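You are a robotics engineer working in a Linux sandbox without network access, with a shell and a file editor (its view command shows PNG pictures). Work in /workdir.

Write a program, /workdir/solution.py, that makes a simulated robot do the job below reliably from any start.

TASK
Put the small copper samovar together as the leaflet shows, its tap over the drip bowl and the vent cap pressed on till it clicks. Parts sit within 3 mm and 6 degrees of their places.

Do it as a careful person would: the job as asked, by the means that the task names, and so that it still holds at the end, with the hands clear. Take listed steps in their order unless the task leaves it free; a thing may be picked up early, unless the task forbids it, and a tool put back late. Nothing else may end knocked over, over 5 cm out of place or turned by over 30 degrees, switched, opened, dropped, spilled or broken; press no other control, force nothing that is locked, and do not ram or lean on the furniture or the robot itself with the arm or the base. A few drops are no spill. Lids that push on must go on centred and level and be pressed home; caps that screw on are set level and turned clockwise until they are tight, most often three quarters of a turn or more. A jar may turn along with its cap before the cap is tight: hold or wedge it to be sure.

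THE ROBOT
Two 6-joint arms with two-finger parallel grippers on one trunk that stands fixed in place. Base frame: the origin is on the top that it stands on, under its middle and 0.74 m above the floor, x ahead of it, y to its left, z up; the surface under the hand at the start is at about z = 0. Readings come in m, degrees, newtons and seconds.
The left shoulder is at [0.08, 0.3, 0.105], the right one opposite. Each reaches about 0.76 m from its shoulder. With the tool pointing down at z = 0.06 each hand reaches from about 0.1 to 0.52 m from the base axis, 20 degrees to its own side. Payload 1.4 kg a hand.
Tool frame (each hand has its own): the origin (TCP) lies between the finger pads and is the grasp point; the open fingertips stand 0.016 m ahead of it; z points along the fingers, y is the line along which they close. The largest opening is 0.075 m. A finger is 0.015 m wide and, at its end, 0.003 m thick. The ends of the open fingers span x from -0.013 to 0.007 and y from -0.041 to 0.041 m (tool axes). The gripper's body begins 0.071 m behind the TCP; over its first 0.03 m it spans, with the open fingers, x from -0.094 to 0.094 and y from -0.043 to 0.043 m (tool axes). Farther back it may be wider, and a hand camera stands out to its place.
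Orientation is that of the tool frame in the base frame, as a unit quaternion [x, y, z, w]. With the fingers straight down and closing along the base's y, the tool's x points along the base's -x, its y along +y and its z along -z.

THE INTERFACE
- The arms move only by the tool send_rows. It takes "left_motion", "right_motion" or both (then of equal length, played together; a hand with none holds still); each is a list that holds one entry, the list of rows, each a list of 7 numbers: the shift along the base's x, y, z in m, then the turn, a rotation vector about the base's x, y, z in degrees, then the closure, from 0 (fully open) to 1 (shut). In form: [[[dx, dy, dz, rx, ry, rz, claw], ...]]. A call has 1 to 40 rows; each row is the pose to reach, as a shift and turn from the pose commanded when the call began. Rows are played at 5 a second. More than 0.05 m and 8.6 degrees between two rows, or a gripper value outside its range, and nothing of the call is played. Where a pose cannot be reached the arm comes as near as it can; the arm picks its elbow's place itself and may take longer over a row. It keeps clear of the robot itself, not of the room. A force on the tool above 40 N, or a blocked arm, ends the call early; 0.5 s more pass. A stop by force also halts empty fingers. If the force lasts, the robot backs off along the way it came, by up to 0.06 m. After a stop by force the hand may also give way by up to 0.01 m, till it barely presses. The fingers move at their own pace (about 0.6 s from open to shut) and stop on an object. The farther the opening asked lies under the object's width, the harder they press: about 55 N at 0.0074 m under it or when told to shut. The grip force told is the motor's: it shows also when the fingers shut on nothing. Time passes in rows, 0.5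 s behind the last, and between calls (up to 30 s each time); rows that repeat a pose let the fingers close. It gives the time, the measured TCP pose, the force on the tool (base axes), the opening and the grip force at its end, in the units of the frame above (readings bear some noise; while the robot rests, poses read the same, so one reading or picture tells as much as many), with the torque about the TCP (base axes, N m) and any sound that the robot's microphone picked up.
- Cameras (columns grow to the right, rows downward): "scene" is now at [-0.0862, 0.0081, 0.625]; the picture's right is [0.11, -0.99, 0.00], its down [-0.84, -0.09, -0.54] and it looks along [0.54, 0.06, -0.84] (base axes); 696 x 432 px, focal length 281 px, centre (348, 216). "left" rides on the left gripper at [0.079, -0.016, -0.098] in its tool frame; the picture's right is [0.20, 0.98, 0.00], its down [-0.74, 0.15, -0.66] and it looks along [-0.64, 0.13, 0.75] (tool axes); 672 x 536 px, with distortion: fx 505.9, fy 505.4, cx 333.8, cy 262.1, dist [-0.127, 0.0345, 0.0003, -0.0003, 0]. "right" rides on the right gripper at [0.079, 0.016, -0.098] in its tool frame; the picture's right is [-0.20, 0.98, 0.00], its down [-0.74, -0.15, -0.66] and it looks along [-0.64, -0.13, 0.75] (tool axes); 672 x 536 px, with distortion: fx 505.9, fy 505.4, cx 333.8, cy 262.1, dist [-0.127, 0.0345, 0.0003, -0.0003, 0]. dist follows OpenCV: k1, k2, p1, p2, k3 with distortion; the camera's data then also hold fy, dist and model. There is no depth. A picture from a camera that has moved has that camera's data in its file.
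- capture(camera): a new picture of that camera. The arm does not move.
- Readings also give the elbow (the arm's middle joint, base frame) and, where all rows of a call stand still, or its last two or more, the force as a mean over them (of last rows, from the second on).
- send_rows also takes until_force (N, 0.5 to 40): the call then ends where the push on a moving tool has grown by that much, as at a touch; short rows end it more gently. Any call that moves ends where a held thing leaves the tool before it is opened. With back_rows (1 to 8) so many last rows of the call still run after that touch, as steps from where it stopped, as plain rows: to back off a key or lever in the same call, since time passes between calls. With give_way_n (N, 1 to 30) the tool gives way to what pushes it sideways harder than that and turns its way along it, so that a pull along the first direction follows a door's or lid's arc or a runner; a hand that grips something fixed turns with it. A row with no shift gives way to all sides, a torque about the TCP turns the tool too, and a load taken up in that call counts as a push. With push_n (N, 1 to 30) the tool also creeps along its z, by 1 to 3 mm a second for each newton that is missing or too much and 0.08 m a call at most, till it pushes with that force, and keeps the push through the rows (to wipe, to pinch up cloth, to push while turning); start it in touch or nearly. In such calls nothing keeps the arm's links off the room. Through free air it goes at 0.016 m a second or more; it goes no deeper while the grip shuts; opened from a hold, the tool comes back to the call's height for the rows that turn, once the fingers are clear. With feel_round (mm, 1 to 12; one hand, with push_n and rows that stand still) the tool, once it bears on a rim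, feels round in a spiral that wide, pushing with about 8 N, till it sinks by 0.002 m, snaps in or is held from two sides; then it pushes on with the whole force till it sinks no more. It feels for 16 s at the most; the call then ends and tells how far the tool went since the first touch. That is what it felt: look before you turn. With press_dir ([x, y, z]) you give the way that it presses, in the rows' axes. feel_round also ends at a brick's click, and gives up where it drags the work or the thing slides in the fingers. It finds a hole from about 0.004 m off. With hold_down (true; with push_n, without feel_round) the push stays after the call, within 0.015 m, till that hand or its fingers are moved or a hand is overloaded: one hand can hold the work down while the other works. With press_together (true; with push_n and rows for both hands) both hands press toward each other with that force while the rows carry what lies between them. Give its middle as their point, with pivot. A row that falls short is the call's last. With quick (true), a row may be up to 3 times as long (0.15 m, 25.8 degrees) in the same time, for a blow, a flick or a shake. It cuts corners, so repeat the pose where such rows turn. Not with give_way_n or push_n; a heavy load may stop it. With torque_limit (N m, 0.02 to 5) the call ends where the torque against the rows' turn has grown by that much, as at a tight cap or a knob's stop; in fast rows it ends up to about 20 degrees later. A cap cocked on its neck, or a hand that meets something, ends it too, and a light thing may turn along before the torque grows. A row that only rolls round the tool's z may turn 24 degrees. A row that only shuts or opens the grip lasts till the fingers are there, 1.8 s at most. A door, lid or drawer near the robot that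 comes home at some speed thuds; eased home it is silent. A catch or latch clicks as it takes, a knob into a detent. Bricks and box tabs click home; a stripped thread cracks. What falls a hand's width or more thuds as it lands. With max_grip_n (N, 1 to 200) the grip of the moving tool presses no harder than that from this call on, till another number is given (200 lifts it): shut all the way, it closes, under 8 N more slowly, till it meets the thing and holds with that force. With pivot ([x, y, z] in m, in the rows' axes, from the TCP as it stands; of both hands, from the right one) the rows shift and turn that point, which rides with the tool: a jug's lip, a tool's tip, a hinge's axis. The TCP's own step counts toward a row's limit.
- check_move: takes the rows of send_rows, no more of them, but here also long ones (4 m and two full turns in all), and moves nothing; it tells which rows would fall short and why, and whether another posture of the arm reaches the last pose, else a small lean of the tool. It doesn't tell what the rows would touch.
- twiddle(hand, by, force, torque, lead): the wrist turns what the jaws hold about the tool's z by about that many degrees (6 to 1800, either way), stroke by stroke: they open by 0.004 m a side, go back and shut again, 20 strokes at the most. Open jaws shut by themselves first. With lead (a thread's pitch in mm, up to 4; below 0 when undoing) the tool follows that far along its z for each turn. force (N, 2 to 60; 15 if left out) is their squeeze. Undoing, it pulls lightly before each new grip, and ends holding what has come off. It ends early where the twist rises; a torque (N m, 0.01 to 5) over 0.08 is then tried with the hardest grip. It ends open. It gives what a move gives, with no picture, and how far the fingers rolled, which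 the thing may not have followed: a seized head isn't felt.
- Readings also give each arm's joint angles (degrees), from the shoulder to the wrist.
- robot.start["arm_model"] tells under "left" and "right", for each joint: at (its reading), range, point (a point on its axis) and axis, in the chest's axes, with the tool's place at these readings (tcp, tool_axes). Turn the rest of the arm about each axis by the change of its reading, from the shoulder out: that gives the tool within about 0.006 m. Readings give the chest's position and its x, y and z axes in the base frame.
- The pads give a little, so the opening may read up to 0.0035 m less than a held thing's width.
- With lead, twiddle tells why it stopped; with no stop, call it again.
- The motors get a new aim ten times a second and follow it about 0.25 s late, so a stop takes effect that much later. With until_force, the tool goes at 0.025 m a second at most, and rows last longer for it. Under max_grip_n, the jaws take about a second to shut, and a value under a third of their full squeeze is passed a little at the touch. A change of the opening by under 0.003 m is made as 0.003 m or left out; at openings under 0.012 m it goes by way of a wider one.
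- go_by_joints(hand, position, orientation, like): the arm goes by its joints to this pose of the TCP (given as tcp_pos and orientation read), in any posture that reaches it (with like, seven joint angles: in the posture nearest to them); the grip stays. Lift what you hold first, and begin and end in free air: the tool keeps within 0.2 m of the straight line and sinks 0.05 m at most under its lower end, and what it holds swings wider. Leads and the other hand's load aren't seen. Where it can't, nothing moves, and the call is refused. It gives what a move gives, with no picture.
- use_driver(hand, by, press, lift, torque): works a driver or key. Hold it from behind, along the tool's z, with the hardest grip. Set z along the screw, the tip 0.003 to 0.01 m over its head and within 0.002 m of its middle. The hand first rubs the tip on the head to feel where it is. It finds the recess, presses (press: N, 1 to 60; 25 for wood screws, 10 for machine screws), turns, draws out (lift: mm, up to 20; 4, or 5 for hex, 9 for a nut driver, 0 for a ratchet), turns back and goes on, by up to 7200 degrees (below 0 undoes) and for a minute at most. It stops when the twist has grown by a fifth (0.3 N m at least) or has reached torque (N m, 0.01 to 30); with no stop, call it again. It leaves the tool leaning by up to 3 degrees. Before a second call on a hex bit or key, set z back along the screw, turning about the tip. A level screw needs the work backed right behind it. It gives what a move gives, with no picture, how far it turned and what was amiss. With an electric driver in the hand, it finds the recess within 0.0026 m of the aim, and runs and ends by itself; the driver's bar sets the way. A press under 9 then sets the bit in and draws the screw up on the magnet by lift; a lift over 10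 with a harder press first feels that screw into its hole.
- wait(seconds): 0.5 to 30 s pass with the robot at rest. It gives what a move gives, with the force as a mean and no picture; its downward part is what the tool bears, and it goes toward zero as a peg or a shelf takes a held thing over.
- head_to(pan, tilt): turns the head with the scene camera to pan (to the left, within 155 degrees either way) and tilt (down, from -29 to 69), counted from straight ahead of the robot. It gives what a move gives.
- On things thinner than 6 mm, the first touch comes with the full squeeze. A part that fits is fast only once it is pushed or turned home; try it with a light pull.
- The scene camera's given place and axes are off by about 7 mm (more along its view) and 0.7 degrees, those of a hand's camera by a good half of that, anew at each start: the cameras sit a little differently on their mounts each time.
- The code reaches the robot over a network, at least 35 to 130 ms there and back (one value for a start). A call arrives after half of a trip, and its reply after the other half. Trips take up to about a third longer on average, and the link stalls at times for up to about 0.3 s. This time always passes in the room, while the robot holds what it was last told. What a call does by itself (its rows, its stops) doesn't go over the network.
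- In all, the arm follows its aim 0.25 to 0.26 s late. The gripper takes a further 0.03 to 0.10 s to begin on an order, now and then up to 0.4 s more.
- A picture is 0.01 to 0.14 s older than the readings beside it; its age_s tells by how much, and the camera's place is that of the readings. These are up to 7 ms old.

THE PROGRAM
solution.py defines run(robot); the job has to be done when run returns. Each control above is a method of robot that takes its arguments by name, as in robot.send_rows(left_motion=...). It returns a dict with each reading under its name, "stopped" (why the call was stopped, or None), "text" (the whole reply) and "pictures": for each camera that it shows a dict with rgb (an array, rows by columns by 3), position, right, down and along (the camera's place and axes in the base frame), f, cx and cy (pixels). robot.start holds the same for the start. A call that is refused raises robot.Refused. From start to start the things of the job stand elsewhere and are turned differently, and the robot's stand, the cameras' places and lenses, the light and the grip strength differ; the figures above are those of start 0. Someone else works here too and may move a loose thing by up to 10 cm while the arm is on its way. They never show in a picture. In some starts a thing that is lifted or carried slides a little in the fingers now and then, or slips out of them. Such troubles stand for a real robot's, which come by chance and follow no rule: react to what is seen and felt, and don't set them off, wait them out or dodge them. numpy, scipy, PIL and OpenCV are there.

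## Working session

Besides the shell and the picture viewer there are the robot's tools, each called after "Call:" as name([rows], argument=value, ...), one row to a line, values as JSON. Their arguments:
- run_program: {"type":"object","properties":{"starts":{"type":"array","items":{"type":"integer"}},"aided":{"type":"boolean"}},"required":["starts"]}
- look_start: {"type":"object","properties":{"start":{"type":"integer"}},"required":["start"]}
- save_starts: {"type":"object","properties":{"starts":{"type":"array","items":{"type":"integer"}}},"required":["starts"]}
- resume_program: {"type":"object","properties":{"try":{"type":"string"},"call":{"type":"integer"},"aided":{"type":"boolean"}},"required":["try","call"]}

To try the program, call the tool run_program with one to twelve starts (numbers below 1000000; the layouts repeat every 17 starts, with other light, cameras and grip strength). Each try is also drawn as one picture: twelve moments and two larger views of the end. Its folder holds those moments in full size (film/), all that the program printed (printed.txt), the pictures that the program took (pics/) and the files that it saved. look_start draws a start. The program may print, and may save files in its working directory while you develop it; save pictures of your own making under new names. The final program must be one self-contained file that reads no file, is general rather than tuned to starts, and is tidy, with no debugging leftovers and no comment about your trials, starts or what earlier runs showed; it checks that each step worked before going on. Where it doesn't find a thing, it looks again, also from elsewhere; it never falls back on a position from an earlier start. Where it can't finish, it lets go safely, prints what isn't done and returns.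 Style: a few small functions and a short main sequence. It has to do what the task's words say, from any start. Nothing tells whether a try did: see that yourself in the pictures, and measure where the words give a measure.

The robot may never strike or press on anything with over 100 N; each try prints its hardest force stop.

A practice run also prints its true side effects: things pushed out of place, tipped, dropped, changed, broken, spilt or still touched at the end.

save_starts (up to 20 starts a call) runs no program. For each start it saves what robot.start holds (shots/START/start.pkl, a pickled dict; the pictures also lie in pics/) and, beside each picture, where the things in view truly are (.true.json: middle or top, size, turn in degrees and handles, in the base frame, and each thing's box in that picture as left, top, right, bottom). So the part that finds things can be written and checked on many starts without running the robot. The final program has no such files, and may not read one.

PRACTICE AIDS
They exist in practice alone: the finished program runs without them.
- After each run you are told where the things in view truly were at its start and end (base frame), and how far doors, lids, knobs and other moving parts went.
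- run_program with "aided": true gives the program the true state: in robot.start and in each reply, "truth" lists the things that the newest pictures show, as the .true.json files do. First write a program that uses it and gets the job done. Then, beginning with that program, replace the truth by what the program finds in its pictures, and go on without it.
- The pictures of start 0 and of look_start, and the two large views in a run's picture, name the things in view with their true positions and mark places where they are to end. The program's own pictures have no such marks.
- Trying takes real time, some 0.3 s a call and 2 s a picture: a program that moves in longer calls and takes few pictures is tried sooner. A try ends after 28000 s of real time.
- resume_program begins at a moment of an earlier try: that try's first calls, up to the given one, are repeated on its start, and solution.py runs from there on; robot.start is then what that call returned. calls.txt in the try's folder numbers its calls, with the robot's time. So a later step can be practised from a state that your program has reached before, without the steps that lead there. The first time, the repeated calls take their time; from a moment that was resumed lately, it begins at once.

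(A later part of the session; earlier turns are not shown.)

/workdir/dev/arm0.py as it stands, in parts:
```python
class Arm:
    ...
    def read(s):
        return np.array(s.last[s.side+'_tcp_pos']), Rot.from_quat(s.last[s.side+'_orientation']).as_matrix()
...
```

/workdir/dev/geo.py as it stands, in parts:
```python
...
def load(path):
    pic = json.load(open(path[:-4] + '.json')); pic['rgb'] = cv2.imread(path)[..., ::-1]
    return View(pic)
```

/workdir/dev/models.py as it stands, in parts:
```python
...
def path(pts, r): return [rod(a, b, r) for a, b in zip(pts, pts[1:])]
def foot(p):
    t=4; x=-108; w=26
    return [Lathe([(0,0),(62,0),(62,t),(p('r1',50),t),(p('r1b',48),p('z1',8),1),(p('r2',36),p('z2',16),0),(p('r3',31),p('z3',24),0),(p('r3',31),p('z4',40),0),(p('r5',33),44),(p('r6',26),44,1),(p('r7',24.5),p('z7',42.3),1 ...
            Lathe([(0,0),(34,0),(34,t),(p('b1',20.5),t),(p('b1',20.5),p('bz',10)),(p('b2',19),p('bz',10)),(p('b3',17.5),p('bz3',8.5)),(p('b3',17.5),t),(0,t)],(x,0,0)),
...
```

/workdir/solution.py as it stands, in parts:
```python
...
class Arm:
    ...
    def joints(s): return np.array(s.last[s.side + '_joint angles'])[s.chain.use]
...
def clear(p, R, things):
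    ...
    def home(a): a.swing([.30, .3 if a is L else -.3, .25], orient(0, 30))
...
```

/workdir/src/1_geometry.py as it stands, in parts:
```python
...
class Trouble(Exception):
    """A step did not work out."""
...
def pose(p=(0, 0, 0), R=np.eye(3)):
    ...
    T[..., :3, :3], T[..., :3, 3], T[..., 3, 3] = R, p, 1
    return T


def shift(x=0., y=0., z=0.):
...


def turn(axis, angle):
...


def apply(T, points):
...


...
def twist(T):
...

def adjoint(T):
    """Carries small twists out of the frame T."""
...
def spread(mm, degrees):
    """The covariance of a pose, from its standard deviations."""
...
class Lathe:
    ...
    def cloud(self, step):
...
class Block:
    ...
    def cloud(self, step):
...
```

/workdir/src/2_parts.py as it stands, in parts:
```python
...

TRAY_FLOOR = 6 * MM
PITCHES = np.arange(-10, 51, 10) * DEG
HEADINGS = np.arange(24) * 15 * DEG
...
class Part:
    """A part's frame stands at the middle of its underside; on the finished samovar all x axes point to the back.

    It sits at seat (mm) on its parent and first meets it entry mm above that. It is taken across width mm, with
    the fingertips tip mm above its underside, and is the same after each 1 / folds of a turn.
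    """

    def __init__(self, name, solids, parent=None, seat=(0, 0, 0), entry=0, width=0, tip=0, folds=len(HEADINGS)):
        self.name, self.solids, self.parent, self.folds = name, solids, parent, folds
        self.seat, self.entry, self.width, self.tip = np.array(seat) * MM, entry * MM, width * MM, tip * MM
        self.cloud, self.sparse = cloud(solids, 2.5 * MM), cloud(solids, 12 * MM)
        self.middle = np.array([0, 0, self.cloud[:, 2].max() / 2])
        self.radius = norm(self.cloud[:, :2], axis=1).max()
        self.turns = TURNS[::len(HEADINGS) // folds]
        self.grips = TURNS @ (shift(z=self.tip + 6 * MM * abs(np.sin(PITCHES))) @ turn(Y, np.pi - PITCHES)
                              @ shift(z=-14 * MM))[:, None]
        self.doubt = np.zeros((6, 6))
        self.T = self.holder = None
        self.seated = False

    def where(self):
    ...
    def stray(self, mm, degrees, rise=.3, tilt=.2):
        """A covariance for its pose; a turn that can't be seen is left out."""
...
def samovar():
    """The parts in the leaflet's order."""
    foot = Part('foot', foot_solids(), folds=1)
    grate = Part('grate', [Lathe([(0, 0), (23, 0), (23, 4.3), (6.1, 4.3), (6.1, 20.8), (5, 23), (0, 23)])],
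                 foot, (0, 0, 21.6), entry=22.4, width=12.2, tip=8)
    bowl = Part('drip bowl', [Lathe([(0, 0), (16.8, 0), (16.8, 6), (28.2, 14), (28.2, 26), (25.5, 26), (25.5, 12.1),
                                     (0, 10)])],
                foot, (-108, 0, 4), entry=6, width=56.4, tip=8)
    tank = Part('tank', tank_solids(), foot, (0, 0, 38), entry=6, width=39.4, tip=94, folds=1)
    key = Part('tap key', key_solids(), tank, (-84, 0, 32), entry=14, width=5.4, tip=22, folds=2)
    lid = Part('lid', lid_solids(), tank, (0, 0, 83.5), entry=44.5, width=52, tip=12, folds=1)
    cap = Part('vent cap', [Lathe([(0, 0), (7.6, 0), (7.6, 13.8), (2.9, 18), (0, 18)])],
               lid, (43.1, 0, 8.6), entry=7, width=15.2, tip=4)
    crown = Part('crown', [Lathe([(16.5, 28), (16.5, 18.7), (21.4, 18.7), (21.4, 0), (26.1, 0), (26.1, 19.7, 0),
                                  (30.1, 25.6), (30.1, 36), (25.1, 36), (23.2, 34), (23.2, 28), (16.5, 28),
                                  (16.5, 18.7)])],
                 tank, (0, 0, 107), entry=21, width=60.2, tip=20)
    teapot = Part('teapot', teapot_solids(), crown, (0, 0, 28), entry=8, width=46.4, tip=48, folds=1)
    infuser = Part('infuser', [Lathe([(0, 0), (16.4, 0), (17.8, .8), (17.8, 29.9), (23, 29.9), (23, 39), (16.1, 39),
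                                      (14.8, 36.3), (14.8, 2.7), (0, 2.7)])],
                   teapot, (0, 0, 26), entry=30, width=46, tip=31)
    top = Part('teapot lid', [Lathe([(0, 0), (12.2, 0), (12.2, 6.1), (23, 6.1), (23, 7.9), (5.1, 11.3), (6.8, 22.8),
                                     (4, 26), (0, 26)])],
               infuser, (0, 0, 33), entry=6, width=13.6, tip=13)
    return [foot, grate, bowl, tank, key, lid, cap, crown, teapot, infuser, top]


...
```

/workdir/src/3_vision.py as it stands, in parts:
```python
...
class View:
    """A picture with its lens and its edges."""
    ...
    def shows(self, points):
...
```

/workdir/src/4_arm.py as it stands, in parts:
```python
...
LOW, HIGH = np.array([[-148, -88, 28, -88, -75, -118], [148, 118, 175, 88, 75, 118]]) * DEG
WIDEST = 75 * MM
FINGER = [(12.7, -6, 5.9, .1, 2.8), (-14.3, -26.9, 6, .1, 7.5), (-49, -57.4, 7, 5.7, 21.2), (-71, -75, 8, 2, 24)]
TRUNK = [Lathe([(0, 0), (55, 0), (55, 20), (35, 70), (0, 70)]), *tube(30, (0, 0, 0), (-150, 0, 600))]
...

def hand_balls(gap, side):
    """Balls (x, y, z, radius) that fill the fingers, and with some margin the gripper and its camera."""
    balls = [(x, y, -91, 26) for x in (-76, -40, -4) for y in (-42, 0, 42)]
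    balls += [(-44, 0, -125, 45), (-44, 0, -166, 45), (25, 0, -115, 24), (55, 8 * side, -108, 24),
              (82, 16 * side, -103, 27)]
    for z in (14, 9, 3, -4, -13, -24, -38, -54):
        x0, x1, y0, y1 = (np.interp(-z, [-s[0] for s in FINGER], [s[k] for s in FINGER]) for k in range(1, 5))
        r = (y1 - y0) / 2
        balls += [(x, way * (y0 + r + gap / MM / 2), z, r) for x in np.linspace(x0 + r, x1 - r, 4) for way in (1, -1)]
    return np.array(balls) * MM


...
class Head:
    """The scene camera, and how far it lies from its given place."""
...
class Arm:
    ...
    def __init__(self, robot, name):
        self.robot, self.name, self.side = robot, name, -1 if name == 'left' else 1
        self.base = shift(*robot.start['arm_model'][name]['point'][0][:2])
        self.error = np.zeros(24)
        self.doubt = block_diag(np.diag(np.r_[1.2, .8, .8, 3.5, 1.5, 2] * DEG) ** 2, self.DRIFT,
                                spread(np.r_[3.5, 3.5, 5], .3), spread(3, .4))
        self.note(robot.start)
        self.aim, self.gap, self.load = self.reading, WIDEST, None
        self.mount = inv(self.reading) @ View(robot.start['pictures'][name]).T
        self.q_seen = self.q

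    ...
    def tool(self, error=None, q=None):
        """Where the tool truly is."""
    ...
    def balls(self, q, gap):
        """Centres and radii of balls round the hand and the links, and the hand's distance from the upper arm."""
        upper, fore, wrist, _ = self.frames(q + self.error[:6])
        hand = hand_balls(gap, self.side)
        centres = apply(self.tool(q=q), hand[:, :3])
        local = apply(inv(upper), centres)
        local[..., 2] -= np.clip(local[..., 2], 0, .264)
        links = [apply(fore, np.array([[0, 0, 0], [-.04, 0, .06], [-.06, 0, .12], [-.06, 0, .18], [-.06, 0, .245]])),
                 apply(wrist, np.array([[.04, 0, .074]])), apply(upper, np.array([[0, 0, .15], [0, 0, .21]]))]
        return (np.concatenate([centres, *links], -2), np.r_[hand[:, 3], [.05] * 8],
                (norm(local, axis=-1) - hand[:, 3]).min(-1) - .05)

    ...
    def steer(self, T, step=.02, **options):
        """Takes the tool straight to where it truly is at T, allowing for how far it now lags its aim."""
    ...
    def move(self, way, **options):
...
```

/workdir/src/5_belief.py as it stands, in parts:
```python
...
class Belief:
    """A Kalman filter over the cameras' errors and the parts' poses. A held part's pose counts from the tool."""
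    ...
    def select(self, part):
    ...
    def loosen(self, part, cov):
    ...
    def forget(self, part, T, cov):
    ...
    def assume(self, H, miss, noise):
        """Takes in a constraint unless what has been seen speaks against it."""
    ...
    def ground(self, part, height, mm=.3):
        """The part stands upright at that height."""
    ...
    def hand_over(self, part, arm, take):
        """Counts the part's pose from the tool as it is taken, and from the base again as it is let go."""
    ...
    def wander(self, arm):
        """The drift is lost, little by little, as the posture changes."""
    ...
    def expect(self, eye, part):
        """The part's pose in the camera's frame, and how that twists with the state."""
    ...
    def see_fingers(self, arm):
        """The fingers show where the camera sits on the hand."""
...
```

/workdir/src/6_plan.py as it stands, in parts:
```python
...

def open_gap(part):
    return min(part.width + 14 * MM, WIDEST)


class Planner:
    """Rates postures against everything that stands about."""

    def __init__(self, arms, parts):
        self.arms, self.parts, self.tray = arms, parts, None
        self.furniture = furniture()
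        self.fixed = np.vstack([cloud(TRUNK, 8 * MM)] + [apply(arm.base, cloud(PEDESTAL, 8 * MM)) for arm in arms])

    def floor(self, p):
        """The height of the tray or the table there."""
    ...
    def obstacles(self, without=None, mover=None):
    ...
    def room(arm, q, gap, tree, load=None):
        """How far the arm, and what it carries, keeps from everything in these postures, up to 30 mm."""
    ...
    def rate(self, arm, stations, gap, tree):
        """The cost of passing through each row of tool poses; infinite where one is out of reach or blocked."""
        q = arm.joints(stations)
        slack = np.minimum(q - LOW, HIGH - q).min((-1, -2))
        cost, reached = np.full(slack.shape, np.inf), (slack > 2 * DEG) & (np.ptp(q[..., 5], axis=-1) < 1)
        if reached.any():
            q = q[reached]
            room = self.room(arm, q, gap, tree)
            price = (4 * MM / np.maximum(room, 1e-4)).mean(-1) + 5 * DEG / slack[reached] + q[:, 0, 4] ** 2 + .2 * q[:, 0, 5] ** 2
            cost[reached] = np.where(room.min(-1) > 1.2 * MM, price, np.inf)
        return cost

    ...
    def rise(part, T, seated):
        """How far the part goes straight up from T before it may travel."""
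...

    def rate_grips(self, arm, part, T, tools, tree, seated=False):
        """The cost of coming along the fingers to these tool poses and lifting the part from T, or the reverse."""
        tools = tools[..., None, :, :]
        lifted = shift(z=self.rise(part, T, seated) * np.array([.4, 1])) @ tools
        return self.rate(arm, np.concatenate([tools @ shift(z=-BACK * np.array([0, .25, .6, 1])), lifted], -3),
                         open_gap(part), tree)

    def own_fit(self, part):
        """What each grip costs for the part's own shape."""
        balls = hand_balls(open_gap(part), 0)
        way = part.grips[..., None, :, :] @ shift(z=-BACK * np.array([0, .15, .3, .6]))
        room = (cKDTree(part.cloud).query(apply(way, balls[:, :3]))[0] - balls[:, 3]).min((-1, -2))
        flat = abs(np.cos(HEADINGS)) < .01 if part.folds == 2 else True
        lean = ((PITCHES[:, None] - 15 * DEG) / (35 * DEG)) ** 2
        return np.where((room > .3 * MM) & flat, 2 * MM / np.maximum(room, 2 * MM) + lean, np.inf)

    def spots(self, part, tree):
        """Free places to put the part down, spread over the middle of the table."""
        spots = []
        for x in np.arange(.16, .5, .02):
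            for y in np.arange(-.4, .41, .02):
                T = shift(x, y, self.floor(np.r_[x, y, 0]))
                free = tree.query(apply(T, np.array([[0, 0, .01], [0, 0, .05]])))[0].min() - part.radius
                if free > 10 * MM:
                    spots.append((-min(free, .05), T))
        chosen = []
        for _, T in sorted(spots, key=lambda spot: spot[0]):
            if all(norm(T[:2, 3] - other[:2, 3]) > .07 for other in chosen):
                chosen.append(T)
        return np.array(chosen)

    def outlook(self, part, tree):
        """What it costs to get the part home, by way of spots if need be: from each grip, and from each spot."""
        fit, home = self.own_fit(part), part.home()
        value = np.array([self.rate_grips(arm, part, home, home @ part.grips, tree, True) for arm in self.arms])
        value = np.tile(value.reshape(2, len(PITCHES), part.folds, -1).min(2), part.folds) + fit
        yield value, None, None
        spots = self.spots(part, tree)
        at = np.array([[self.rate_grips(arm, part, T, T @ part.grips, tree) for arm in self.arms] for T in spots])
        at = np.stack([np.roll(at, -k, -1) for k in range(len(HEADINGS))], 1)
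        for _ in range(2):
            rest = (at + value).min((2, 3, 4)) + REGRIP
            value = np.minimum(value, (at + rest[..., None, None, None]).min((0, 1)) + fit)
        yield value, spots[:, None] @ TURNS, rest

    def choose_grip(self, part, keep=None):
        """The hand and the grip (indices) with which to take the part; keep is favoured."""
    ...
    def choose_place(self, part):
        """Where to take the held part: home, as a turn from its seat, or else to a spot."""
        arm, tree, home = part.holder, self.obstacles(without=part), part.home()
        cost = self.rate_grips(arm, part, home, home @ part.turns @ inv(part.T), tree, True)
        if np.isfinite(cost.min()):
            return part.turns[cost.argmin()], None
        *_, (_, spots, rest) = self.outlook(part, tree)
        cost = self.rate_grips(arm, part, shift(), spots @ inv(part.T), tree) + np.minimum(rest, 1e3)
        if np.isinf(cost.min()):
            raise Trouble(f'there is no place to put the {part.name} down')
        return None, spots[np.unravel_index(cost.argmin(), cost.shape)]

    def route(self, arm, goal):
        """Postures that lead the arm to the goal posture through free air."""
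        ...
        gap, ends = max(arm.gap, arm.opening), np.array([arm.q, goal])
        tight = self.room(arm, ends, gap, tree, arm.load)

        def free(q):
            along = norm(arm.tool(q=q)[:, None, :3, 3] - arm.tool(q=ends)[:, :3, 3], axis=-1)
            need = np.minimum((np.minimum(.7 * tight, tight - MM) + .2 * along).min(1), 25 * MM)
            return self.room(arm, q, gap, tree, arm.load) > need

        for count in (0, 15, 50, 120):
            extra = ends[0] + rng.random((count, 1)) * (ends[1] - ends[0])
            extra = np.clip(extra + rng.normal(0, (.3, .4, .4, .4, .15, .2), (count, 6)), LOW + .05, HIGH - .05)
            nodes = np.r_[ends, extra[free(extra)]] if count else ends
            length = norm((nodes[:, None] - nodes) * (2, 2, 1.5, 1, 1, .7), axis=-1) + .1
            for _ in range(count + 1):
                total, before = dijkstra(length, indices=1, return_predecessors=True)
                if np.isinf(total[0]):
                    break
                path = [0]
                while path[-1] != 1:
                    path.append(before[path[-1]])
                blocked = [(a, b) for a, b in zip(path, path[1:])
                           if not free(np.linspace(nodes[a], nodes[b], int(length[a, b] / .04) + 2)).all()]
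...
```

```bash
cd /workdir/src
cat > 8_job.py <<'E'
# ---------------------------------------------------------------- the job

class Job:
    def __init__(self, robot):
        self.robot, self.head, self.arms = robot, Head(robot), [Arm(robot, 'left'), Arm(robot, 'right')]
        self.parts = samovar()
        self.foot = self.parts[0]
        self.belief, self.planner = Belief([self.head, *self.arms], self.parts), Planner(self.arms, self.parts)

    # ---- moving and looking

    @staticmethod
    def parking(arm):
        return np.array([-80 * arm.side, 8, 70, 75, 0, 0]) * DEG

    def go(self, arm, q):
        if abs(arm.q - q).max() > 3 * DEG:
            arm.swing(*self.planner.route(arm, q))

    def park(self, *arms):
        for arm in arms:
            self.go(arm, self.parking(arm))

    def travel(self, arm, T):
        self.park(*[other for other in self.arms if other is not arm])
        self.go(arm, arm.joints(T))

    def picture(self, arm):
        arm.picture()
        self.belief.wander(arm)

    def see_standing(self, eye, part, mm=4, degrees=5, turns=np.eye(4)[None]):
        """Looks for a part that stands near where it was; one that stands flat is held to that."""
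        if not self.belief.see(eye, part, part.stray(mm, degrees, 1.5, 4), turns):
            return False
        self.belief.ground(part, part.home()[2, 3] if part.seated else self.planner.floor(part.T[:, 3]))
        return True

    def see_held(self, part, mm=3, degrees=5):
        """Looks for a part between the fingers, where it may have slid along the pads."""
        pads = adjoint(inv(part.T) @ shift(z=8 * MM))
        slide = pads @ spread(np.r_[mm, .3, mm], np.r_[1, degrees, 1]) @ pads.T + part.stray(0, 3, 0, 0)
        return self.belief.see(part.holder, part, slide)

    def in_view(self, eye, part):
        return eye.view.shows(apply(inv(eye.camera(eye.error)) @ part.where(), part.sparse)).mean()

    def see_others(self, arm, near=None):
        for part in self.parts:
            if part.T is not None and not part.holder and part is not near and self.in_view(arm, part) > .7:
                if near is None or norm(part.T[:3, 3] - near.where()[:3, 3]) < .16:
                    self.see_standing(arm, part)

    def viewpoints(self, arm, point, count):
        """Postures, as unlike as can be, from which the hand's camera sees that point."""
        rng = np.random.default_rng(0)
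        swing, pitch, roll, far = rng.uniform((-.9, 0, -1.1, .24), (.9, .8, 1.1, .36), (400, 4)).T
        way = point - arm.base[:3, 3]
        R = turn(Z, np.arctan2(way[1], way[0]) + swing) @ turn(Y, np.pi - pitch) @ turn(Z, roll)
        tools = pose(point) @ R @ inv(arm.mount @ shift(0, -.2 * far, far) @ pose(R=arm.mount[:3, :3].T))
        q = arm.joints(tools)
        q = q[(np.minimum(q - LOW, HIGH - q).min(1) > 6 * DEG) & (tools[:, 2, 3] > .11)]
        q = q[self.planner.room(arm, q, WIDEST + .04, self.planner.obstacles(mover=arm)) >= .03]
        chosen = [norm(q[:, 4:], axis=1).argmin()]
        while len(chosen) < count:
            chosen.append(norm(q[:, None] - q[chosen], axis=-1).min(1).argmax())
        return q[[chosen[0], *sorted(chosen[1:], key=lambda k: q[k, 5])]]

    def get_ready(self):
        for arm in self.arms:
            arm.swing(np.array([0, -18, 92, 76, 0, 0]) * DEG, self.parking(arm))
            self.picture(arm)
            self.belief.see_fingers(arm)
        self.survey()

    def calibrate(self, arm):
        """Looks at the foot from several sides, which shows how the arm lies off its readings."""
        self.park(*[other for other in self.arms if other is not arm])
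        for q in self.viewpoints(arm, apply(self.foot.T, np.array([-.03, 0, .02]))[0], 5):
            self.go(arm, q)
            arm.play([arm.aim], rest=0)
            self.picture(arm)
            if self.see_standing(arm, self.foot):
                self.see_others(arm, None)

    # ---- taking and putting

    def approach(self, part):
        """Brings a hand before the part, looking again until the part is where the grip was planned for."""
        choice = self.planner.choose_grip(part)
        for _ in range(5):
            arm, grip, planned = self.arms[choice[0]], part.grips[choice[1:]], part.T
            arm.gap = open_gap(part)
            self.travel(arm, part.T @ grip @ shift(z=-BACK))
            arm.play([arm.aim], rest=0)
            self.picture(arm)
            if self.see_standing(arm, part, 8, 10):
                self.see_others(arm, part)
            else:
                self.search(part, arm)
            before, choice = choice, self.planner.choose_grip(part, keep=choice)
            if choice == before and norm(twist(inv(planned @ grip) @ part.T @ grip) * np.r_[1, 1, 1, .1, .1, .1]) < .025:
                return arm, grip
        raise Trouble(f'the {part.name} does not stay where it was seen')

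    def pick(self, part):
        arm, grip = self.approach(part)
        arm.steer(part.T @ grip @ shift(z=-28 * MM))
        self.picture(arm)
        if not self.see_standing(arm, part):
            arm.steer(arm.tool() @ shift(z=-35 * MM))
            raise Trouble(f'the {part.name} is gone')
        arm.steer(part.T @ grip @ shift(z=-8 * MM), step=.01)
        for _ in range(3):
            miss = (part.T @ grip - arm.tool())[:3, 3]
            if norm(miss) > .9 * MM:
                arm.move(miss, step=.01)
        arm.grip(0)
        if abs(arm.opening + 1.5 * MM - part.width) > 3.5 * MM:
            self.retreat(arm, open_gap(part))
            raise Trouble(f'the fingers missed the {part.name}')
        rise, part.seated = self.planner.rise(part, part.T, part.seated), False
        self.take(arm, part)
        arm.move([0, 0, rise], step=.015)
        self.picture(arm)
        if not self.see_held(part):
            print('NOT SEEN IN HAND', part.name)

    def take(self, arm, part):
        """The pads draw the part's axis to their middle."""
        self.belief.hand_over(part, arm, True)
        pads = adjoint(inv(part.T) @ shift(z=8 * MM))
        self.belief.loosen(part, pads @ spread(np.r_[.5, 2, .4], np.r_[2, 1, 1]) @ pads.T + part.stray(0, 2, 0, 0))
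        points = np.array([[0, 0, part.tip], [0, 0, part.tip + .02]] + [[0, .02, part.tip]] * (part.folds == 2))
        across = part.T[1, :3] + 0 * points
        self.belief.assume(np.c_[across, np.cross(points, across)] @ self.belief.select(part),
                           -apply(part.T, points)[:, 1], np.eye(len(points)) * (.2 * MM) ** 2)

    def retreat(self, arm, gap):
        """Opens the fingers and draws them straight back."""
        arm.grip(gap)
        if arm.load:
            part = arm.load
            self.belief.hand_over(part, arm, False)
            self.belief.loosen(part, part.stray(1, 2, 2, 2))
        arm.steer(arm.tool() @ shift(z=-BACK), step=.015)

    def line_up(self, part, goal, entry):
        """Brings the held part down to just over the place that goal gives."""
        arm = part.holder
        for height in (14 * MM, 8 * MM):
            arm.steer(shift(z=entry + height) @ goal() @ inv(part.T), step=.01)
            if height > 10 * MM:
                self.check_held(part)
        for _ in range(4):
            miss = (shift(z=entry + 3 * MM) @ goal() - part.where())[:3, 3]
            if norm(miss[:2]) < .5 * MM and miss[2] > -2 * MM:
                break
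            arm.move(miss * [1, 1, miss[2] < 0], step=.01)

    def check_held(self, part):
        self.picture(part.holder)
        if not self.see_held(part):
            print('NOT SEEN IN HAND', part.name)
        if self.in_view(part.holder, part.parent) > .3:
            self.see_standing(part.holder, part.parent, 2, 3)

    def lower(self, part, height):
        """Lets the part down until it is at that height or bears on something. Gives how much higher it is."""
        arm, blocked = part.holder, 0
        while blocked < 3 * MM and (left := part.where()[2, 3] - height) > -MM:
            step = min(left + 2 * MM, 8 * MM)
            arm.move([0, 0, -step], step=.005)
            blocked = max(0, blocked + step - left + part.where()[2, 3] - height)
        return part.where()[2, 3] - height

    def put(self, part):
        """Takes the held part home, or if this grip can't, to a spot from which another can."""
        arm, (home, spot) = part.holder, self.planner.choose_place(part)
        goal = (lambda: spot) if home is None else (lambda: part.home() @ home)
        self.travel(arm, shift(z=self.planner.rise(part, goal(), spot is None)) @ goal() @ inv(part.T))
        arm.play([arm.aim], rest=0)
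        self.check_held(part)
        self.line_up(part, goal, part.entry if spot is None else 0)
        left = self.lower(part, goal()[2, 3])
        self.retreat(arm, min(part.width + 10 * MM, WIDEST))
        part.seated = spot is None
        self.picture(arm)
        seen = self.see_standing(arm, part)
        self.report(part, goal, left, seen)


E
cat > 9_main.py <<'E'
def run(robot):
    job = Job(robot)
    job.get_ready()
    for arm in job.arms:
        job.calibrate(arm)
    for part in job.parts[1:]:
        while not part.seated:
            job.pick(part)
            job.put(part)
    job.park(*job.arms)
E
cat > ../dev/tail.py <<'E'


# ================= development only
import pickle, time, traceback
LOG = []
NAMES = dict(zip(['samovar foot', 'iron grate', 'brass drip bowl', 'copper samovar tank', 'brass tap key', 'copper samovar lid', 'brass vent cap', 'brass crown', 'small white teapot', 'steel tea infuser', 'small teapot lid'],
                 ['foot', 'grate', 'drip bowl', 'tank', 'tap key', 'lid', 'vent cap', 'crown', 'teapot', 'infuser', 'teapot lid']))
TRUTH = {}
CALLS = [0]
def true_pose(t):
    T = turn(Z, (t['yaw'] + 90) * DEG)
    T[:3, 3] = np.array(t['centre']) - T[:3, 0] * {'samovar foot': -.040, 'copper samovar tank': -.0255}.get(t['name'], 0)
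    T[2, 3] = t['foot_top_z'][0]
    return T
class Spy:
    def __init__(s, robot):
        s.robot, s.start, s.Refused = robot, robot.start, robot.Refused
        s.keep('start', {}, robot.start)
    def keep(s, name, kw, r):
        for t in r.get('truth') or []: TRUTH[NAMES.get(t['name'], t['name'])] = t
        slim = {k: v for k, v in r.items() if k != 'pictures'}
        slim['pictures'] = {c: {k: (v if k != 'rgb' else cv2.imencode('.png', np.asarray(v))[1]) for k, v in p.items()} for c, p in (r.get('pictures') or {}).items()}
        LOG.append(('call', CALLS[0], name, kw, slim))
    def __getattr__(s, name):
        def call(**kw):
            r = getattr(s.robot, name)(**kw); CALLS[0] += 1
            s.keep(name, kw, r); return r
        return call
def note(tag, **kw): LOG.append(('note', CALLS[0], tag, kw))
def fmt(v, n=1): return '[' + ' '.join('%.*f' % (n, x) for x in np.ravel(v)) + ']'
_locate, _see = View.locate, Belief.see
LAST = {}
def locate(self, *a, **k):
    LAST['fit'] = r = _locate(self, *a, **k); LAST['guess'], LAST['cov'] = a[2], a[3]; return r
View.locate = locate
def see(self, eye, part, *a, **k):
    screens = [(n, T) for s, T in self.screens(eye, part) for n in [([p.name for p in self.parts if p.solids is s] + ['hand'])[0]]]
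    c0 = np.trace(self.cov[part.slot, part.slot][:3, :3]); H = self.expect(eye, part)[1]; S = H @ self.cov @ H.T
    ok = _see(self, eye, part, *a, **k)
    note('see', eye=getattr(eye, 'name', 'scene'), part=part.name, ok=ok, fit=LAST['fit'], guess=LAST['guess'], S=S, held=bool(part.holder), seated=part.seated, where=part.where(), T=part.T,
         camera=eye.camera(eye.error), q=getattr(eye, 'q', None), error=eye.error.copy(), opening=getattr(eye, 'opening', 0), screens=screens, truth=TRUTH.get(part.name),
         mount=getattr(eye, 'mount', None), moved=np.trace(self.cov[part.slot, part.slot][:3, :3]) > c0 * 1.01)
    return ok
Belief.see = see
def trace(cls, name):
    old = getattr(cls, name)
    def new(self, *a, **k):
        note('>' + name, part=getattr(a[0], 'name', None) if a else None)
        r = old(self, *a, **k)
        note('<' + name, poses={p.name: p.where() for p in self.parts if p.T is not None})
        return r
    setattr(cls, name, new)
for n in ('pick', 'put', 'line_up', 'lower', 'retreat', 'take', 'calibrate'): trace(Job, n)
_play = Arm.play
def play(self, poses, *a, **k):
    try: _play(self, poses, *a, **k)
    finally: note('play', arm=self.name, aim=self.aim, reading=self.reading, tool=self.tool(), load=self.load and self.load.where(), force=self.reply[self.name + '_contact_force'], opening=self.opening)
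Arm.play = play
_run = run
def run(robot):
    t0 = time.process_time()
    try: _run(Spy(robot))
    except Exception: traceback.print_exc(file=__import__('sys').stdout)
    print('calls', CALLS[0], 'cpu %.0f' % (time.process_time() - t0), 'clock', [e[4]['clock'] for e in LOG if e[0] == 'call' and 'clock' in e[4]][-1])
    pickle.dump(LOG, open('log.pkl', 'wb'))
E
cat > ../dev/aided.py <<'E'
def place_true(self, part):
    T = true_pose(TRUTH[part.name])
    T[2, 3] = self.planner.floor(T[:, 3])
    if part.folds == 24: T = pose(T[:3, 3])
    self.belief.forget(part, T, part.stray(4, 3))
def survey(self):
    self.robot.head_to(pan=0, tilt=58)
    self.head.picture()
    self.planner.tray = pose(np.r_[TRUTH['green tray']['centre'][:2], 0])
    for part in self.parts:
        if part.name in TRUTH: place_true(self, part)
        else: print('unseen', part.name)
def search(self, part, arm):
    print('search', part.name, LAST['fit'][0])
    self.head.picture(); place_true(self, part)
def report(self, part, goal, left, seen):
    self.head.picture()
    t, e = TRUTH[part.name], twist(inv(goal()) @ part.T)
    print(CALLS[0], part.name, 'home' if part.seated else 'spot', 'left %.1f' % (left / MM), 'seen', seen, '%.2f' % LAST['fit'][0], 'off', fmt(e[:3] / MM), fmt(e[3:] / DEG), 'true', fmt(true_pose(t)[:3, 3] / MM, 0), t['yaw'], t['tilt'], 'est', fmt(part.T[:3, 3] / MM))
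Job.survey, Job.search, Job.report = survey, search, report
E
cat > ../build.sh <<'E'
#!/bin/bash
# build.sh [dev files...]: src/*.py + given dev files -> solution.py
cd /workdir; cat src/[0-9]*.py > solution.py; for f in "$@"; do cat dev/$f.py >> solution.py; done; python3 -m py_compile solution.py
E
chmod +x ../build.sh; ../build.sh tail aided
cat > ../dev/plansim.py <<'E'
import sys,pickle,json,time; sys.path.insert(0,'/workdir')
from solution import *
class R: pass
def make(s):
    r=R(); r.start=pickle.load(open(f'/workdir/shots/{s}/start.pkl','rb')); job=Job(r)
    TRUTH.clear()
    for cam in ('left','right','scene'):
        for t in json.load(open(f'/workdir/shots/{s}/pics/000_{cam}.true.json'))['things']: TRUTH[NAMES.get(t['name'],t['name'])]=t
    job.planner.tray=pose(np.r_[TRUTH['green tray']['centre'][:2],0])
    for p in job.parts:
        if p.name in TRUTH:
            T=true_pose(TRUTH[p.name]); T[2,3]=job.planner.floor(T[:,3]); p.T=T if p.folds<24 else pose(T[:3,3])
    for a in job.arms: a.q=job.parking(a); a.reading=a.tool()
    return job
if __name__=='__main__':
  for s in map(int,sys.argv[1].split(',')):
    job=make(s); pl=job.planner; out=[]; t0=time.time()
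    for a in job.arms: assert len(job.viewpoints(a,apply(job.foot.T,np.array([-.03,0,.02]))[0],5))==5
    for p in job.parts[1:]:
        if p.T is None: p.T=p.home(); p.seated=True; out.append(p.name[:5]+':?'); continue
        txt=p.name[:8]+':'
        try:
          for n in range(4):
            c=pl.choose_grip(p); a=job.arms[c[0]]; g=p.grips[c[1:]]; a.gap=a.opening=open_gap(p)
            for o in job.arms:
                if o is not a and abs(o.q-job.parking(o)).max()>.01: pl.route(o,job.parking(o)); o.q=job.parking(o)
            v1=len(pl.route(a,a.joints(p.T@g@shift(z=-BACK))))
            a.q=a.joints(shift(z=pl.rise(p,p.T,False))@p.T@g); p.T=inv(g); p.holder=a; a.load=p; a.gap=a.opening=p.width
            h,sp=pl.choose_place(p); goal=sp if h is None else p.home()@h
            v2=len(pl.route(a,a.joints(shift(z=pl.rise(p,goal,sp is None))@goal@g)))
            a.q=a.joints(goal@g@shift(z=-BACK)); p.T=goal; p.holder=a.load=None; a.gap=a.opening=open_gap(p)
            txt+='%s%d%s'%('LR'[c[0]],PITCHES[c[1]]/DEG+.01*np.sign(PITCHES[c[1]]),'v'*(v1+v2-2))
            if sp is None: p.seated=True; break
        except Trouble as e:
            txt+=' FAIL(%s)'%e; p.T=p.home(); p.seated=True; p.holder=None
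            for a in job.arms: a.load=None; a.q=job.parking(a)
        out.append(txt)
    print(s,' '.join(out),'%.0fs'%(time.time()-t0),flush=True)
E
cd ../dev; export OMP_NUM_THREADS=1; time python3 plansim.py 0,1,3
```

```text
0 grate:R30v drip bow:L0 tank: FAIL(no grip reaches the tank) tap key: FAIL(no grip reaches the tap key) lid:R40vv vent cap:R30vvvL30vv crown:R50vv teapot:R20L40vvv infuser:L40vv teapot l:L40v 28sTraceback (most recent call last):
  File "/workdir/dev/plansim.py", line 24, in <module>
    c=pl.choose_grip(p); a=job.arms[c[0]]; g=p.grips[c[1:]]; a.gap=a.opening=open_gap(p)
  File "/workdir/solution.py", line 857, in choose_grip
    for value, _, _ in self.outlook(part, tree):
                       ~~~~~~~~~~~~^^^^^^^^^^^^
  File "/workdir/solution.py", line 847, in outlook
    rest = (at + value).min((2, 3, 4)) + REGRIP
            ~~~^~~~~~~
ValueError: operands could not be broadcast together with shapes (0,24) (2,7,24) 

real	0m32.443s
user	0m31.470s
sys	0m0.316s
```

```bash
cd /workdir/dev; export OMP_NUM_THREADS=1; cat > d1.py <<'E'
from plansim import *
np.set_printoptions(linewidth=250,precision=1,suppress=True)
job=make(int(sys.argv[1])); pl=job.planner
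name=sys.argv[2]
for p in job.parts[1:]:
    if p.name==name: break
    p.T=p.home(); p.seated=True
tree=pl.obstacles(without=p)
def show(t,c):
    print(t)
    for row,ph in zip(c,PITCHES): print('%4d '%round(ph/DEG)+' '.join('   .' if np.isinf(x) else '%4.1f'%x for x in row))
print('     '+' '.join('%4d'%round(h/DEG) for h in HEADINGS))
show('fit',pl.own_fit(p))
for a in job.arms:
    show(a.name+' now',pl.rate_grips(a,p,p.T,p.T@p.grips,tree)); show(a.name+' home',pl.rate_grips(a,p,p.home(),p.home()@p.grips,tree,True))
E
python3 d1.py 0 tank
```

```text
        0   15   30   45   60   75   90  105  120  135  150  165  180  195  210  225  240  255  270  285  300  315  330  345
fit
 -10  0.8  0.8  0.8  0.8  0.8  0.8  0.8  0.8  0.8  0.8  0.8  0.8  0.8  0.8  0.8  0.8  0.8  0.8  0.8  0.8  0.8  0.8  0.8  0.8
   0  0.5  0.5  0.5  0.5  0.5  0.5  0.5  0.5  0.5  0.5  0.5  0.5  0.5  0.5  0.5  0.5  0.5  0.5  0.5  0.5  0.5  0.5  0.5  0.5
  10  0.3  0.3  0.3  0.3  0.3  0.3  0.3  0.3  0.3  0.3  0.3  0.3  0.3  0.3  0.3  0.3  0.3  0.3  0.3  0.3  0.3  0.3  0.3  0.3
  20  0.3  0.3  0.3  0.3  0.3  0.3  0.3  0.3  0.3  0.3  0.3  0.3  0.3  0.3  0.3  0.3  0.3  0.3  0.3  0.3  0.3  0.3  0.3  0.3
  30  0.5  0.5  0.5  0.5  0.5  0.5  0.5  0.5  0.5  0.5  0.5  0.5  0.5  0.5  0.5  0.5  0.5  0.5  0.5  0.5  0.5  0.5  0.5  0.5
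  40  0.8  0.8  0.8  0.8  0.8  0.8  0.8  0.8  0.8  0.8  0.8  0.8  0.8  0.8  0.8  0.8  0.8  0.8  0.8  0.8  0.8  0.8  0.8  0.8
  50  1.3  1.3  1.3  1.3  1.3  1.3  1.3  1.3  1.3  1.3  1.3  1.3  1.3  1.3  1.3  1.3  1.3  1.3  1.3  1.3  1.3  1.3  1.3  1.3
left now
 -10    .    .    .    .    .    .    .    .    .    .    .    .    .    .    .  3.0    .    .    .    .    .    .    .    .
   0    .    .    .    .    .    .    .    .    .    .    .    .    .    .    .    .    .    .    .    .    .    .    .    .
  10    .    .    .    .    .    .    .    .    .    .    .    .    .    .    .    .    .    .    .    .    .    .    .    .
  20    .    .    .  1.7  0.8  0.5  0.4  0.4  0.5  0.6  1.0    .    .    .    .    .    .    .    .    .    .    .    .    .
  30    .    .    .  1.0  0.6  0.4  0.3  0.3  0.3  0.5  0.7  1.5    .    .    .    .    .    .    .    .    .    .    .    .
  40    .    .    .  1.0  0.7  0.4  0.3  0.2  0.3  0.5  0.8  1.4    .    .    .    .    .    .    .    .    .    .    .    .
  50    .    .    .  1.2  0.8  0.5  0.3  0.2  0.4  0.6  1.0  1.6    .    .    .    .    .    .    .    .    .    .    .    .
left home
 -10    .    .    .    .    .    .    .    .    .    .    .    .    .    .    .    .    .    .    .    .    .    .    .    .
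   0    .    .    .    .    .    .    .    .    .    .    .    .    .    .    .    .    .    .    .    .    .    .    .    .
  10    .    .    .    .    .    .    .    .    .    .    .    .    .    .    .    .    .    .    .    .    .    .    .    .
  20  1.1    .    .    .    .    .    .    .    .    .    .    .    .    .    .    .    .    .    .    .  1.2  0.8  0.7  0.7
  30  0.5  0.9    .    .    .    .    .    .    .    .    .    .    .    .    .    .    .    .    .  0.9  0.5  0.4  0.3  0.4
  40  0.5  0.8  1.7    .    .    .    .    .    .    .    .    .    .    .    .    .    .    .  2.0  0.8  0.5  0.3  0.3  0.3
  50  0.6  0.9  1.6    .    .    .    .    .    .    .    .    .    .    .    .    .    .    .  1.8  1.0  0.6  0.3  0.2  0.3
right now
 -10    .    .    .    .    .    .    .    .    .    .    .    .    .    .    .    .    .    .    .    .    .    .    .    .
   0    .    .    .    .    .    .    .    .    .    .    .    .    .    .    .    .    .    .    .    .    .    .    .    .
  10    .    .    .    .    .    .    .    .    .    .    .    .    .    .    .    .    .    .    .    .    .    .    .    .
  20    .    .    .    .    .    .    .    .    .    .    .    .    .    .    .    .    .    .    .    .    .    .    .    .
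  30    .    .    .    .    .    .    .    .    .    .    .    .    .    .    .    .    .    .    .    .    .    .    .    .
  40    .    .    .    .    .    .    .    .    .    .    .    .    .    .    .    .    .    .    .    .    .    .    .    .
  50    .    .    .    .    .    .    .    .    .    .    .    .    .    .    .    .    .    .    .    .    .    .    .    .
right home
 -10    .    .    .    .    .    .    .    .    .    .    .    .    .    .    .    .    .    .    .    .    .    .    .    .
   0    .    .    .    .    .    .    .    .    .    .    .    .    .    .    .    .    .    .    .    .    .    .    .    .
  10    .    .    .    .    .    .    .    .    .    .    .    .    .    .    .    .    .    .    .    .    .    .    .    .
  20    .    .    .    .    .    .    .    .    .    .    .    .    .    .    .    .    .    .    .    .    .    .    .    .
  30    .    .    .    .    .    .    .    .    .    .    .    .    .    .    .    .    .    .    .    .    .    .    .    .
  40    .  0.8  0.4  0.3  0.3  0.5  1.3    .    .    .    .    .    .    .    .    .    .    .    .    .    .    .    .    .
  50  1.1  0.6  0.4  0.2  0.3  0.4  0.7  1.9    .    .    .    .    .    .    .    .    .    .    .    .    .    .    .    .
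```

```bash
cd /workdir/src; python3 - <<'E'
import re
s=open('6_plan.py').read()
a=s.index('    def spots(self'); b=s.index('    def outlook(')
s=s[:a]+'''    def spots(self, part, tree):
        """Free places to put the part down, spread over the middle of the table, and which turns of it fit there."""
        def room(T, points):
            points = apply(T, np.r_[points, points + [0, 0, .035]])
            return np.minimum(tree.query(points, eps=.1, distance_upper_bound=.04)[0].min(-1), .04)

        grid = np.array([shift(x, y, self.floor(np.r_[x, y, 0]))
                         for x in np.arange(.16, .51, .02) for y in np.arange(-.44, .45, .02)])
        free = room(grid, cloud(part.solids[:1], 12 * MM)) - .02 * norm(grid[:, :2, 3] - (.3, 0), axis=1)
        spots = []
        for T in grid[np.argsort(-free)][:(free > 8 * MM).sum()]:
            if len(spots) < 24 and all(norm(T[:2, 3] - other[:2, 3]) > .07 for other in spots):
                spots.append(T)
        spots = np.reshape(spots, (-1, 1, 4, 4)) @ TURNS
        return spots, room(spots, part.sparse) > 12 * MM

'''+s[b:]
s=s.replace('''        spots = self.spots(part, tree)
        at = np.array([[self.rate_grips(arm, part, T, T @ part.grips, tree) for arm in self.arms] for T in spots])
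        at = np.stack([np.roll(at, -k, -1) for k in range(len(HEADINGS))], 1)
''','''        spots, free = self.spots(part, tree)
        at = np.stack([self.rate_grips(arm, part, shift(), spots[:, :1, None] @ part.grips, tree)
                       for arm in self.arms], 1)
        at = np.stack([np.roll(at, -k, -1) for k in range(len(HEADINGS))], 1)
        at[~free] = np.inf
''').replace("yield value, spots[:, None] @ TURNS, rest","yield value, spots, np.where(free, np.minimum(rest, 1e3), np.inf)").replace("+ np.minimum(rest, 1e3)\n","+ rest\n")
open('6_plan.py','w').write(s)
E
../build.sh tail aided; cd ../dev; export OMP_NUM_THREADS=1; (python3 plansim.py 0,1,2,3,4,5,6,7,8 > o1 2>&1 & python3 plansim.py 9,10,11,12,13,14,15,16 > o2 2>&1; wait); cat o1 o2
```

```text
0 grate:R30v drip bow:L0 tank:L30vL30v tap key: FAIL(no grip reaches the tap key) lid:R40vv vent cap:R30vvvL30vv crown:R50vv teapot:R20L40vv infuser:L40vv teapot l:L40v 30s
1 grate:L20 drip bow:L10v tank:L20vL30v tap key:R20v lid:R40vvv vent cap:L30vv crown:R30v teapot:R40v infuser:R50v teapot l:L40vvv 13s
2 grate:R30v drip bow:L20 tank:L30vv tap key: FAIL(no grip reaches the tap key) lid:R30v vent cap:R30v crown:R30vv teapot:R40v infuser:R40vv teapot l:L40vvv 11s
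3 grate:R20v drip bow:R20 tank:R40 tap k:? lid:R30vvv vent cap:R30v crown:R30vv teapot:R20vR40v infuser:R40vvv teapot l:R40v 11s
4 grate:L20vv drip bow:R20 tank:L30v tap key:R30vv lid:R30vvv vent cap:L30vv crown:R30v teapot:R40v infuser:L40v teapot l:R40v 7s
5 grate:L20vv drip bow:L20 tank:L30vv tap key:R20vv lid:R40vvv vent cap:R30vL30vv crown:R30v teapot:R10R40v infuser:R50vv teapot l:L40vv 24s
6 grate:L20 drip bow:L20vv tank:L30vv tap key:L20 lid:R30vv vent cap:R0vL30v crown:R30v teapot:R40v infuser:L40vv teapot l:L40vv 15s
7 grate:L20v drip bow:L20vv tank:L40vv tap key:R30vv lid:R30vvv vent cap:R20L30vv crown:R30v teapot:L40vv infuser:L40v teapot l:L40vv 18s
8 grate:L20v drip bow:L20vv tank:L30v tap key:R20 lid:R30vvv vent cap:L30vv crown:R30v teapot:L40vv infuser:L40v teapot l:R40v 7s
9 grate:L20 drip bow:L20 tank:L30vv tap key: FAIL(no grip reaches the tap key) lid:R30vv vent cap:R20vvL30v crown:R30v teapot:R40v infuser:R50vv teapot l:L40vv 18s
10 grate:R30v drip bow:L10 tank:L30vv tap key:R30v lid:R30vvv vent cap:L30v crown:R30v teapot:L40vv infuser:R50vvv teapot l:L40vvv 9s
11 grate:L20v drip bow:L20 tank:L30vv tap key:R30vv lid:R30vvv vent cap: FAIL(no grip reaches the vent cap) crown:R30v teapot:R40v infuser:R50vv teapot l:L40vv 10s
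12 grate:L20v drip bow:L10 tank:L30vv tap key:R30v lid:R20vvR40v vent cap:L30v crown:L40vv teapot:L40vv infuser:R50vvL40vv teapot l:R50v 18s
13 grate:R30v drip bow:L20 tank:L30vv tap key:R30v lid:R40vvv vent cap:L30vv crown:R50v teapot:L40vv infuser:R40vvL40vv teapot l:L40v 15s
14 grate:L20v drip bow:L20 tank:L20vL30v tap key:R30 lid:R20vvR40v vent cap: FAIL(no grip reaches the vent cap) crown:L40vv teapot:L40vv infuser:L40v teapot l:R50v 19s
15 grate:R30v drip bow:L20 tank:L20L30v tap key: FAIL(no grip reaches the tap key) lid:R20L30vv vent cap: FAIL(no grip reaches the vent cap) crown:L50vv teapot:R20L40vv infuser:L40vv teapot l:R50v 31s
16 grate:L20v drip :? tank:L30vv tap key: FAIL(no grip reaches the tap key) lid:R40vv vent cap:R30vL30vv crown:R50v teapot:L40vv infuser:L40v teapot l:L50vv 17s
```

```bash
cd /workdir/src; python3 - <<'E'
def sub(f,*pairs):
    s=open(f).read()
    for a,b in zip(pairs[::2],pairs[1::2]):
        assert s.count(a)==1,(f,a,s.count(a)); s=s.replace(a,b)
    open(f,'w').write(s)
open('../dev/ed.py','w').write('''def sub(f,*pairs):
    f='/workdir/'+f; s=open(f).read()
    for a,b in zip(pairs[::2],pairs[1::2]):
        assert s.count(a)==1,(f,a,s.count(a)); s=s.replace(a,b)
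    open(f,'w').write(s)
def cut(f,a,b,new):
    f='/workdir/'+f; s=open(f).read(); assert s.count(a)==1,(f,a,s.count(a)); i=s.index(a); j=s.index(b,i+1) if b else len(s)
    open(f,'w').write(s[:i]+new+s[j:])
''')
import sys; sys.path.insert(0,'../dev')
from ed import *
sub('src/2_parts.py',
"""    It sits at seat (mm) on its parent and first meets it entry mm above that. It is taken across width mm, with
    the fingertips tip mm above its underside, and is the same after each 1 / folds of a turn.
""","""    It sits at seat (mm) on its parent and first meets it entry mm above that. It is taken across width mm (for
    each of the HEADINGS, 0 where it can't be), with the fingertips tip mm above its underside, and it is the same
    after each 1 / folds of a turn.
""",
"        self.seat, self.entry, self.width, self.tip = np.array(seat) * MM, entry * MM, width * MM, tip * MM\n",
"        self.seat, self.entry, self.tip = np.array(seat) * MM, entry * MM, tip * MM\n        self.widths = np.resize(width, len(HEADINGS)) * MM\n        self.gaps = np.minimum(self.widths + 14 * MM, WIDEST)\n",
"entry=14, width=5.4, tip=22, folds=2)","entry=14, width=[28, 0, 0, 0, 0, 0, 5.4, 0, 0, 0, 0, 0],\n               tip=21, folds=2)",
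"TRAY_FLOOR = 6 * MM\n","TRAY_FLOOR, WIDEST = 6 * MM, 75 * MM\n")
sub('src/4_arm.py',"WIDEST = 75 * MM\n","",
"""def hand_balls(gap, side):
    \"\"\"Balls (x, y, z, radius) that fill the fingers, and with some margin the gripper and its camera.\"\"\"
    balls = [(x, y, -91, 26) for x in (-76, -40, -4) for y in (-42, 0, 42)]
    balls += [(-44, 0, -125, 45), (-44, 0, -166, 45), (25, 0, -115, 24), (55, 8 * side, -108, 24),
              (82, 16 * side, -103, 27)]
""","""def hand_balls(gap, side):
    \"\"\"Centres and radii of balls that fill the fingers, and with some margin the gripper and its camera.\"\"\"
    balls = [(x, y, -91, 26, 0) for x in (-76, -40, -4) for y in (-42, 0, 42)]
    balls += [(-44, 0, -125, 45, 0), (-44, 0, -166, 45, 0), (25, 0, -115, 24, 0), (55, 8 * side, -108, 24, 0),
              (82, 16 * side, -103, 27, 0)]
""",
"""        balls += [(x, way * (y0 + r + gap / MM / 2), z, r) for x in np.linspace(x0 + r, x1 - r, 4) for way in (1, -1)]
    return np.array(balls) * MM
""","""        balls += [(x, way * (y0 + r), z, r, way) for x in np.linspace(x0 + r, x1 - r, 4) for way in (1, -1)]
    balls = np.array(balls)
    return balls[:, :3] * MM + np.multiply.outer(gap, balls[:, 4:] * [0, .5, 0]), balls[:, 3] * MM
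""",
"""        hand = hand_balls(gap, self.side)
        centres = apply(self.tool(q=q), hand[:, :3])
""","""        centres, radii = hand_balls(gap, self.side)
        centres = apply(self.tool(q=q), centres)
""","""np.r_[hand[:, 3], [.05] * 8],
                (norm(local, axis=-1) - hand[:, 3]).min(-1) - .05)""","""np.r_[radii, [.05] * 8],
                (norm(local, axis=-1) - radii).min(-1) - .05)""",
"self.aim, self.gap, self.load = self.reading, WIDEST, None","self.aim, self.gap, self.load, self.span = self.reading, WIDEST, None, 0")
cut('src/6_plan.py','def open_gap','class Planner','')
sub('src/6_plan.py',"            room = self.room(arm, q, gap, tree)\n","            room = self.room(arm, q, np.broadcast_to(gap, cost.shape)[reached, None], tree)\n",
"def rate_grips(self, arm, part, T, tools, tree, seated=False):","def rate_grips(self, arm, part, T, tools, tree, seated=False, gap=None):",
"                         open_gap(part), tree)","                         gap or part.gaps, tree)",
"""        balls = hand_balls(open_gap(part), 0)
""","""        centres, radii = hand_balls(part.gaps[:, None], 0)
""","apply(way, balls[:, :3]))[0] - balls[:, 3])","apply(way, centres))[0] - radii)",
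"        flat = abs(np.cos(HEADINGS)) < .01 if part.folds == 2 else True\n","",
"(room > .3 * MM) & flat,","(room > .3 * MM) & (part.widths > 0),",
"home @ part.turns @ inv(part.T), tree, True)","home @ part.turns @ inv(part.T), tree, True, gap)",
"spots @ inv(part.T), tree) + rest","spots @ inv(part.T), tree, False, gap) + rest",
"        cost = self.rate_grips(arm, part, home, home @ part.turns","        gap = min(arm.span + 10 * MM, WIDEST)\n        cost = self.rate_grips(arm, part, home, home @ part.turns",
"""        for count in (0, 15, 50, 120):
            extra = ends[0] + rng.random((count, 1)) * (ends[1] - ends[0])
            extra = np.clip(extra + rng.normal(0, (.3, .4, .4, .4, .15, .2), (count, 6)), LOW + .05, HIGH - .05)
            nodes = np.r_[ends, extra[free(extra)]] if count else ends
""","""        raised = np.vstack([np.linspace(*ends, 3) + np.array([0, -1, .3, 0, 0, 0]) * k * DEG for k in (6, 14, 28)])
        for count in (0, 30, 120):
            extra = ends[0] + rng.random((count, 1)) * (ends[1] - ends[0])
            extra = np.r_[raised, extra + rng.normal(0, (.3, .4, .4, .4, .15, .2), (count, 6))]
            extra = np.clip(extra, LOW + .05, HIGH - .05)
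            nodes = np.r_[ends, extra[free(extra)]]
""","for _ in range(count + 1):","for _ in range(count + 30):")
sub('src/8_job.py',"            arm.gap = open_gap(part)\n","            arm.gap, arm.span = part.gaps[choice[2]], part.widths[choice[2]]\n",
"arm.opening + 1.5 * MM - part.width) > 3.5 * MM:\n            self.retreat(arm, open_gap(part))","arm.opening + 1.5 * MM - arm.span) > 3.5 * MM:\n            self.retreat(arm)",
"[[0, .02, part.tip]] * (part.folds == 2))","[[0, .02, part.tip]] * (arm.span < .01))",
"""    def retreat(self, arm, gap):
        \"\"\"Opens the fingers and draws them straight back.\"\"\"
        arm.grip(gap)""","""    def retreat(self, arm):
        \"\"\"Opens the fingers and draws them straight back.\"\"\"
        arm.grip(min(arm.span + 10 * MM, WIDEST))""","self.retreat(arm, min(part.width + 10 * MM, WIDEST))","self.retreat(arm)")
sub('dev/plansim.py',"a.gap=a.opening=open_gap(p)\n            for","a.gap=a.opening=p.gaps[c[2]]; a.span=p.widths[c[2]]\n            for","a.gap=a.opening=p.width","a.gap=a.opening=a.span","a.gap=a.opening=open_gap(p)\n","a.gap=a.opening=p.gaps[c[2]]\n")
E
../build.sh tail aided; cd ../dev; export OMP_NUM_THREADS=1; (python3 plansim.py 0,2,4,6 > o1 2>&1 & python3 plansim.py 9,15,16 > o2 2>&1; wait); cat o1 o2
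```

```text
0 grate:R30v drip bow:L0 tank:L30vL30v tap key:R50vv lid:R40vvv vent cap:R30vvL30vv crown:R50vv teapot:R20L40vvvv infuser:L40vv teapot l:L40vv 30s
2 grate:R30v drip bow:L20 tank:L30vv tap key: FAIL(no grip reaches the tap key) lid:R30v vent cap:R30v crown:R30vv teapot:R40v infuser:R40vvv teapot l:L40vvvv 13s
4 grate:L20vv drip bow:R20 tank:L30v tap key:R30vv lid:R30vvvv vent cap:L30vvv crown:R30v teapot:R40v infuser:L40vvv teapot l:R40v 8s
6 grate:L20 drip bow:L20vvv tank:L30vv tap key:L20 lid:R30vv vent cap:R0vvL30v crown:R30v teapot:R40v infuser:L40vvvv teapot l:L40vvv 15s
9 grate:L20 drip bow:L20 tank:L30vv tap key: FAIL(no grip reaches the tap key) lid:R30vv vent cap:R20vvL30v crown:R30v teapot:R40v infuser:R50vvv teapot l:L40vvvv 24s
15 grate:R30v drip bow:L20 tank:L20L30v tap key: FAIL(no grip reaches the tap key) lid:R20L30vvvvv vent cap: FAIL(no grip reaches the vent cap) crown:L50vvv teapot:R20L40vvvv infuser:L40vvv teapot l:R50v 33s
16 grate:L20v drip :? tank:L30vv tap key: FAIL(no grip reaches the tap key) lid:R40vv vent cap:R30vL30vv crown:R50v teapot:L40vvv infuser:L40vv teapot l:L50vv 18s
```

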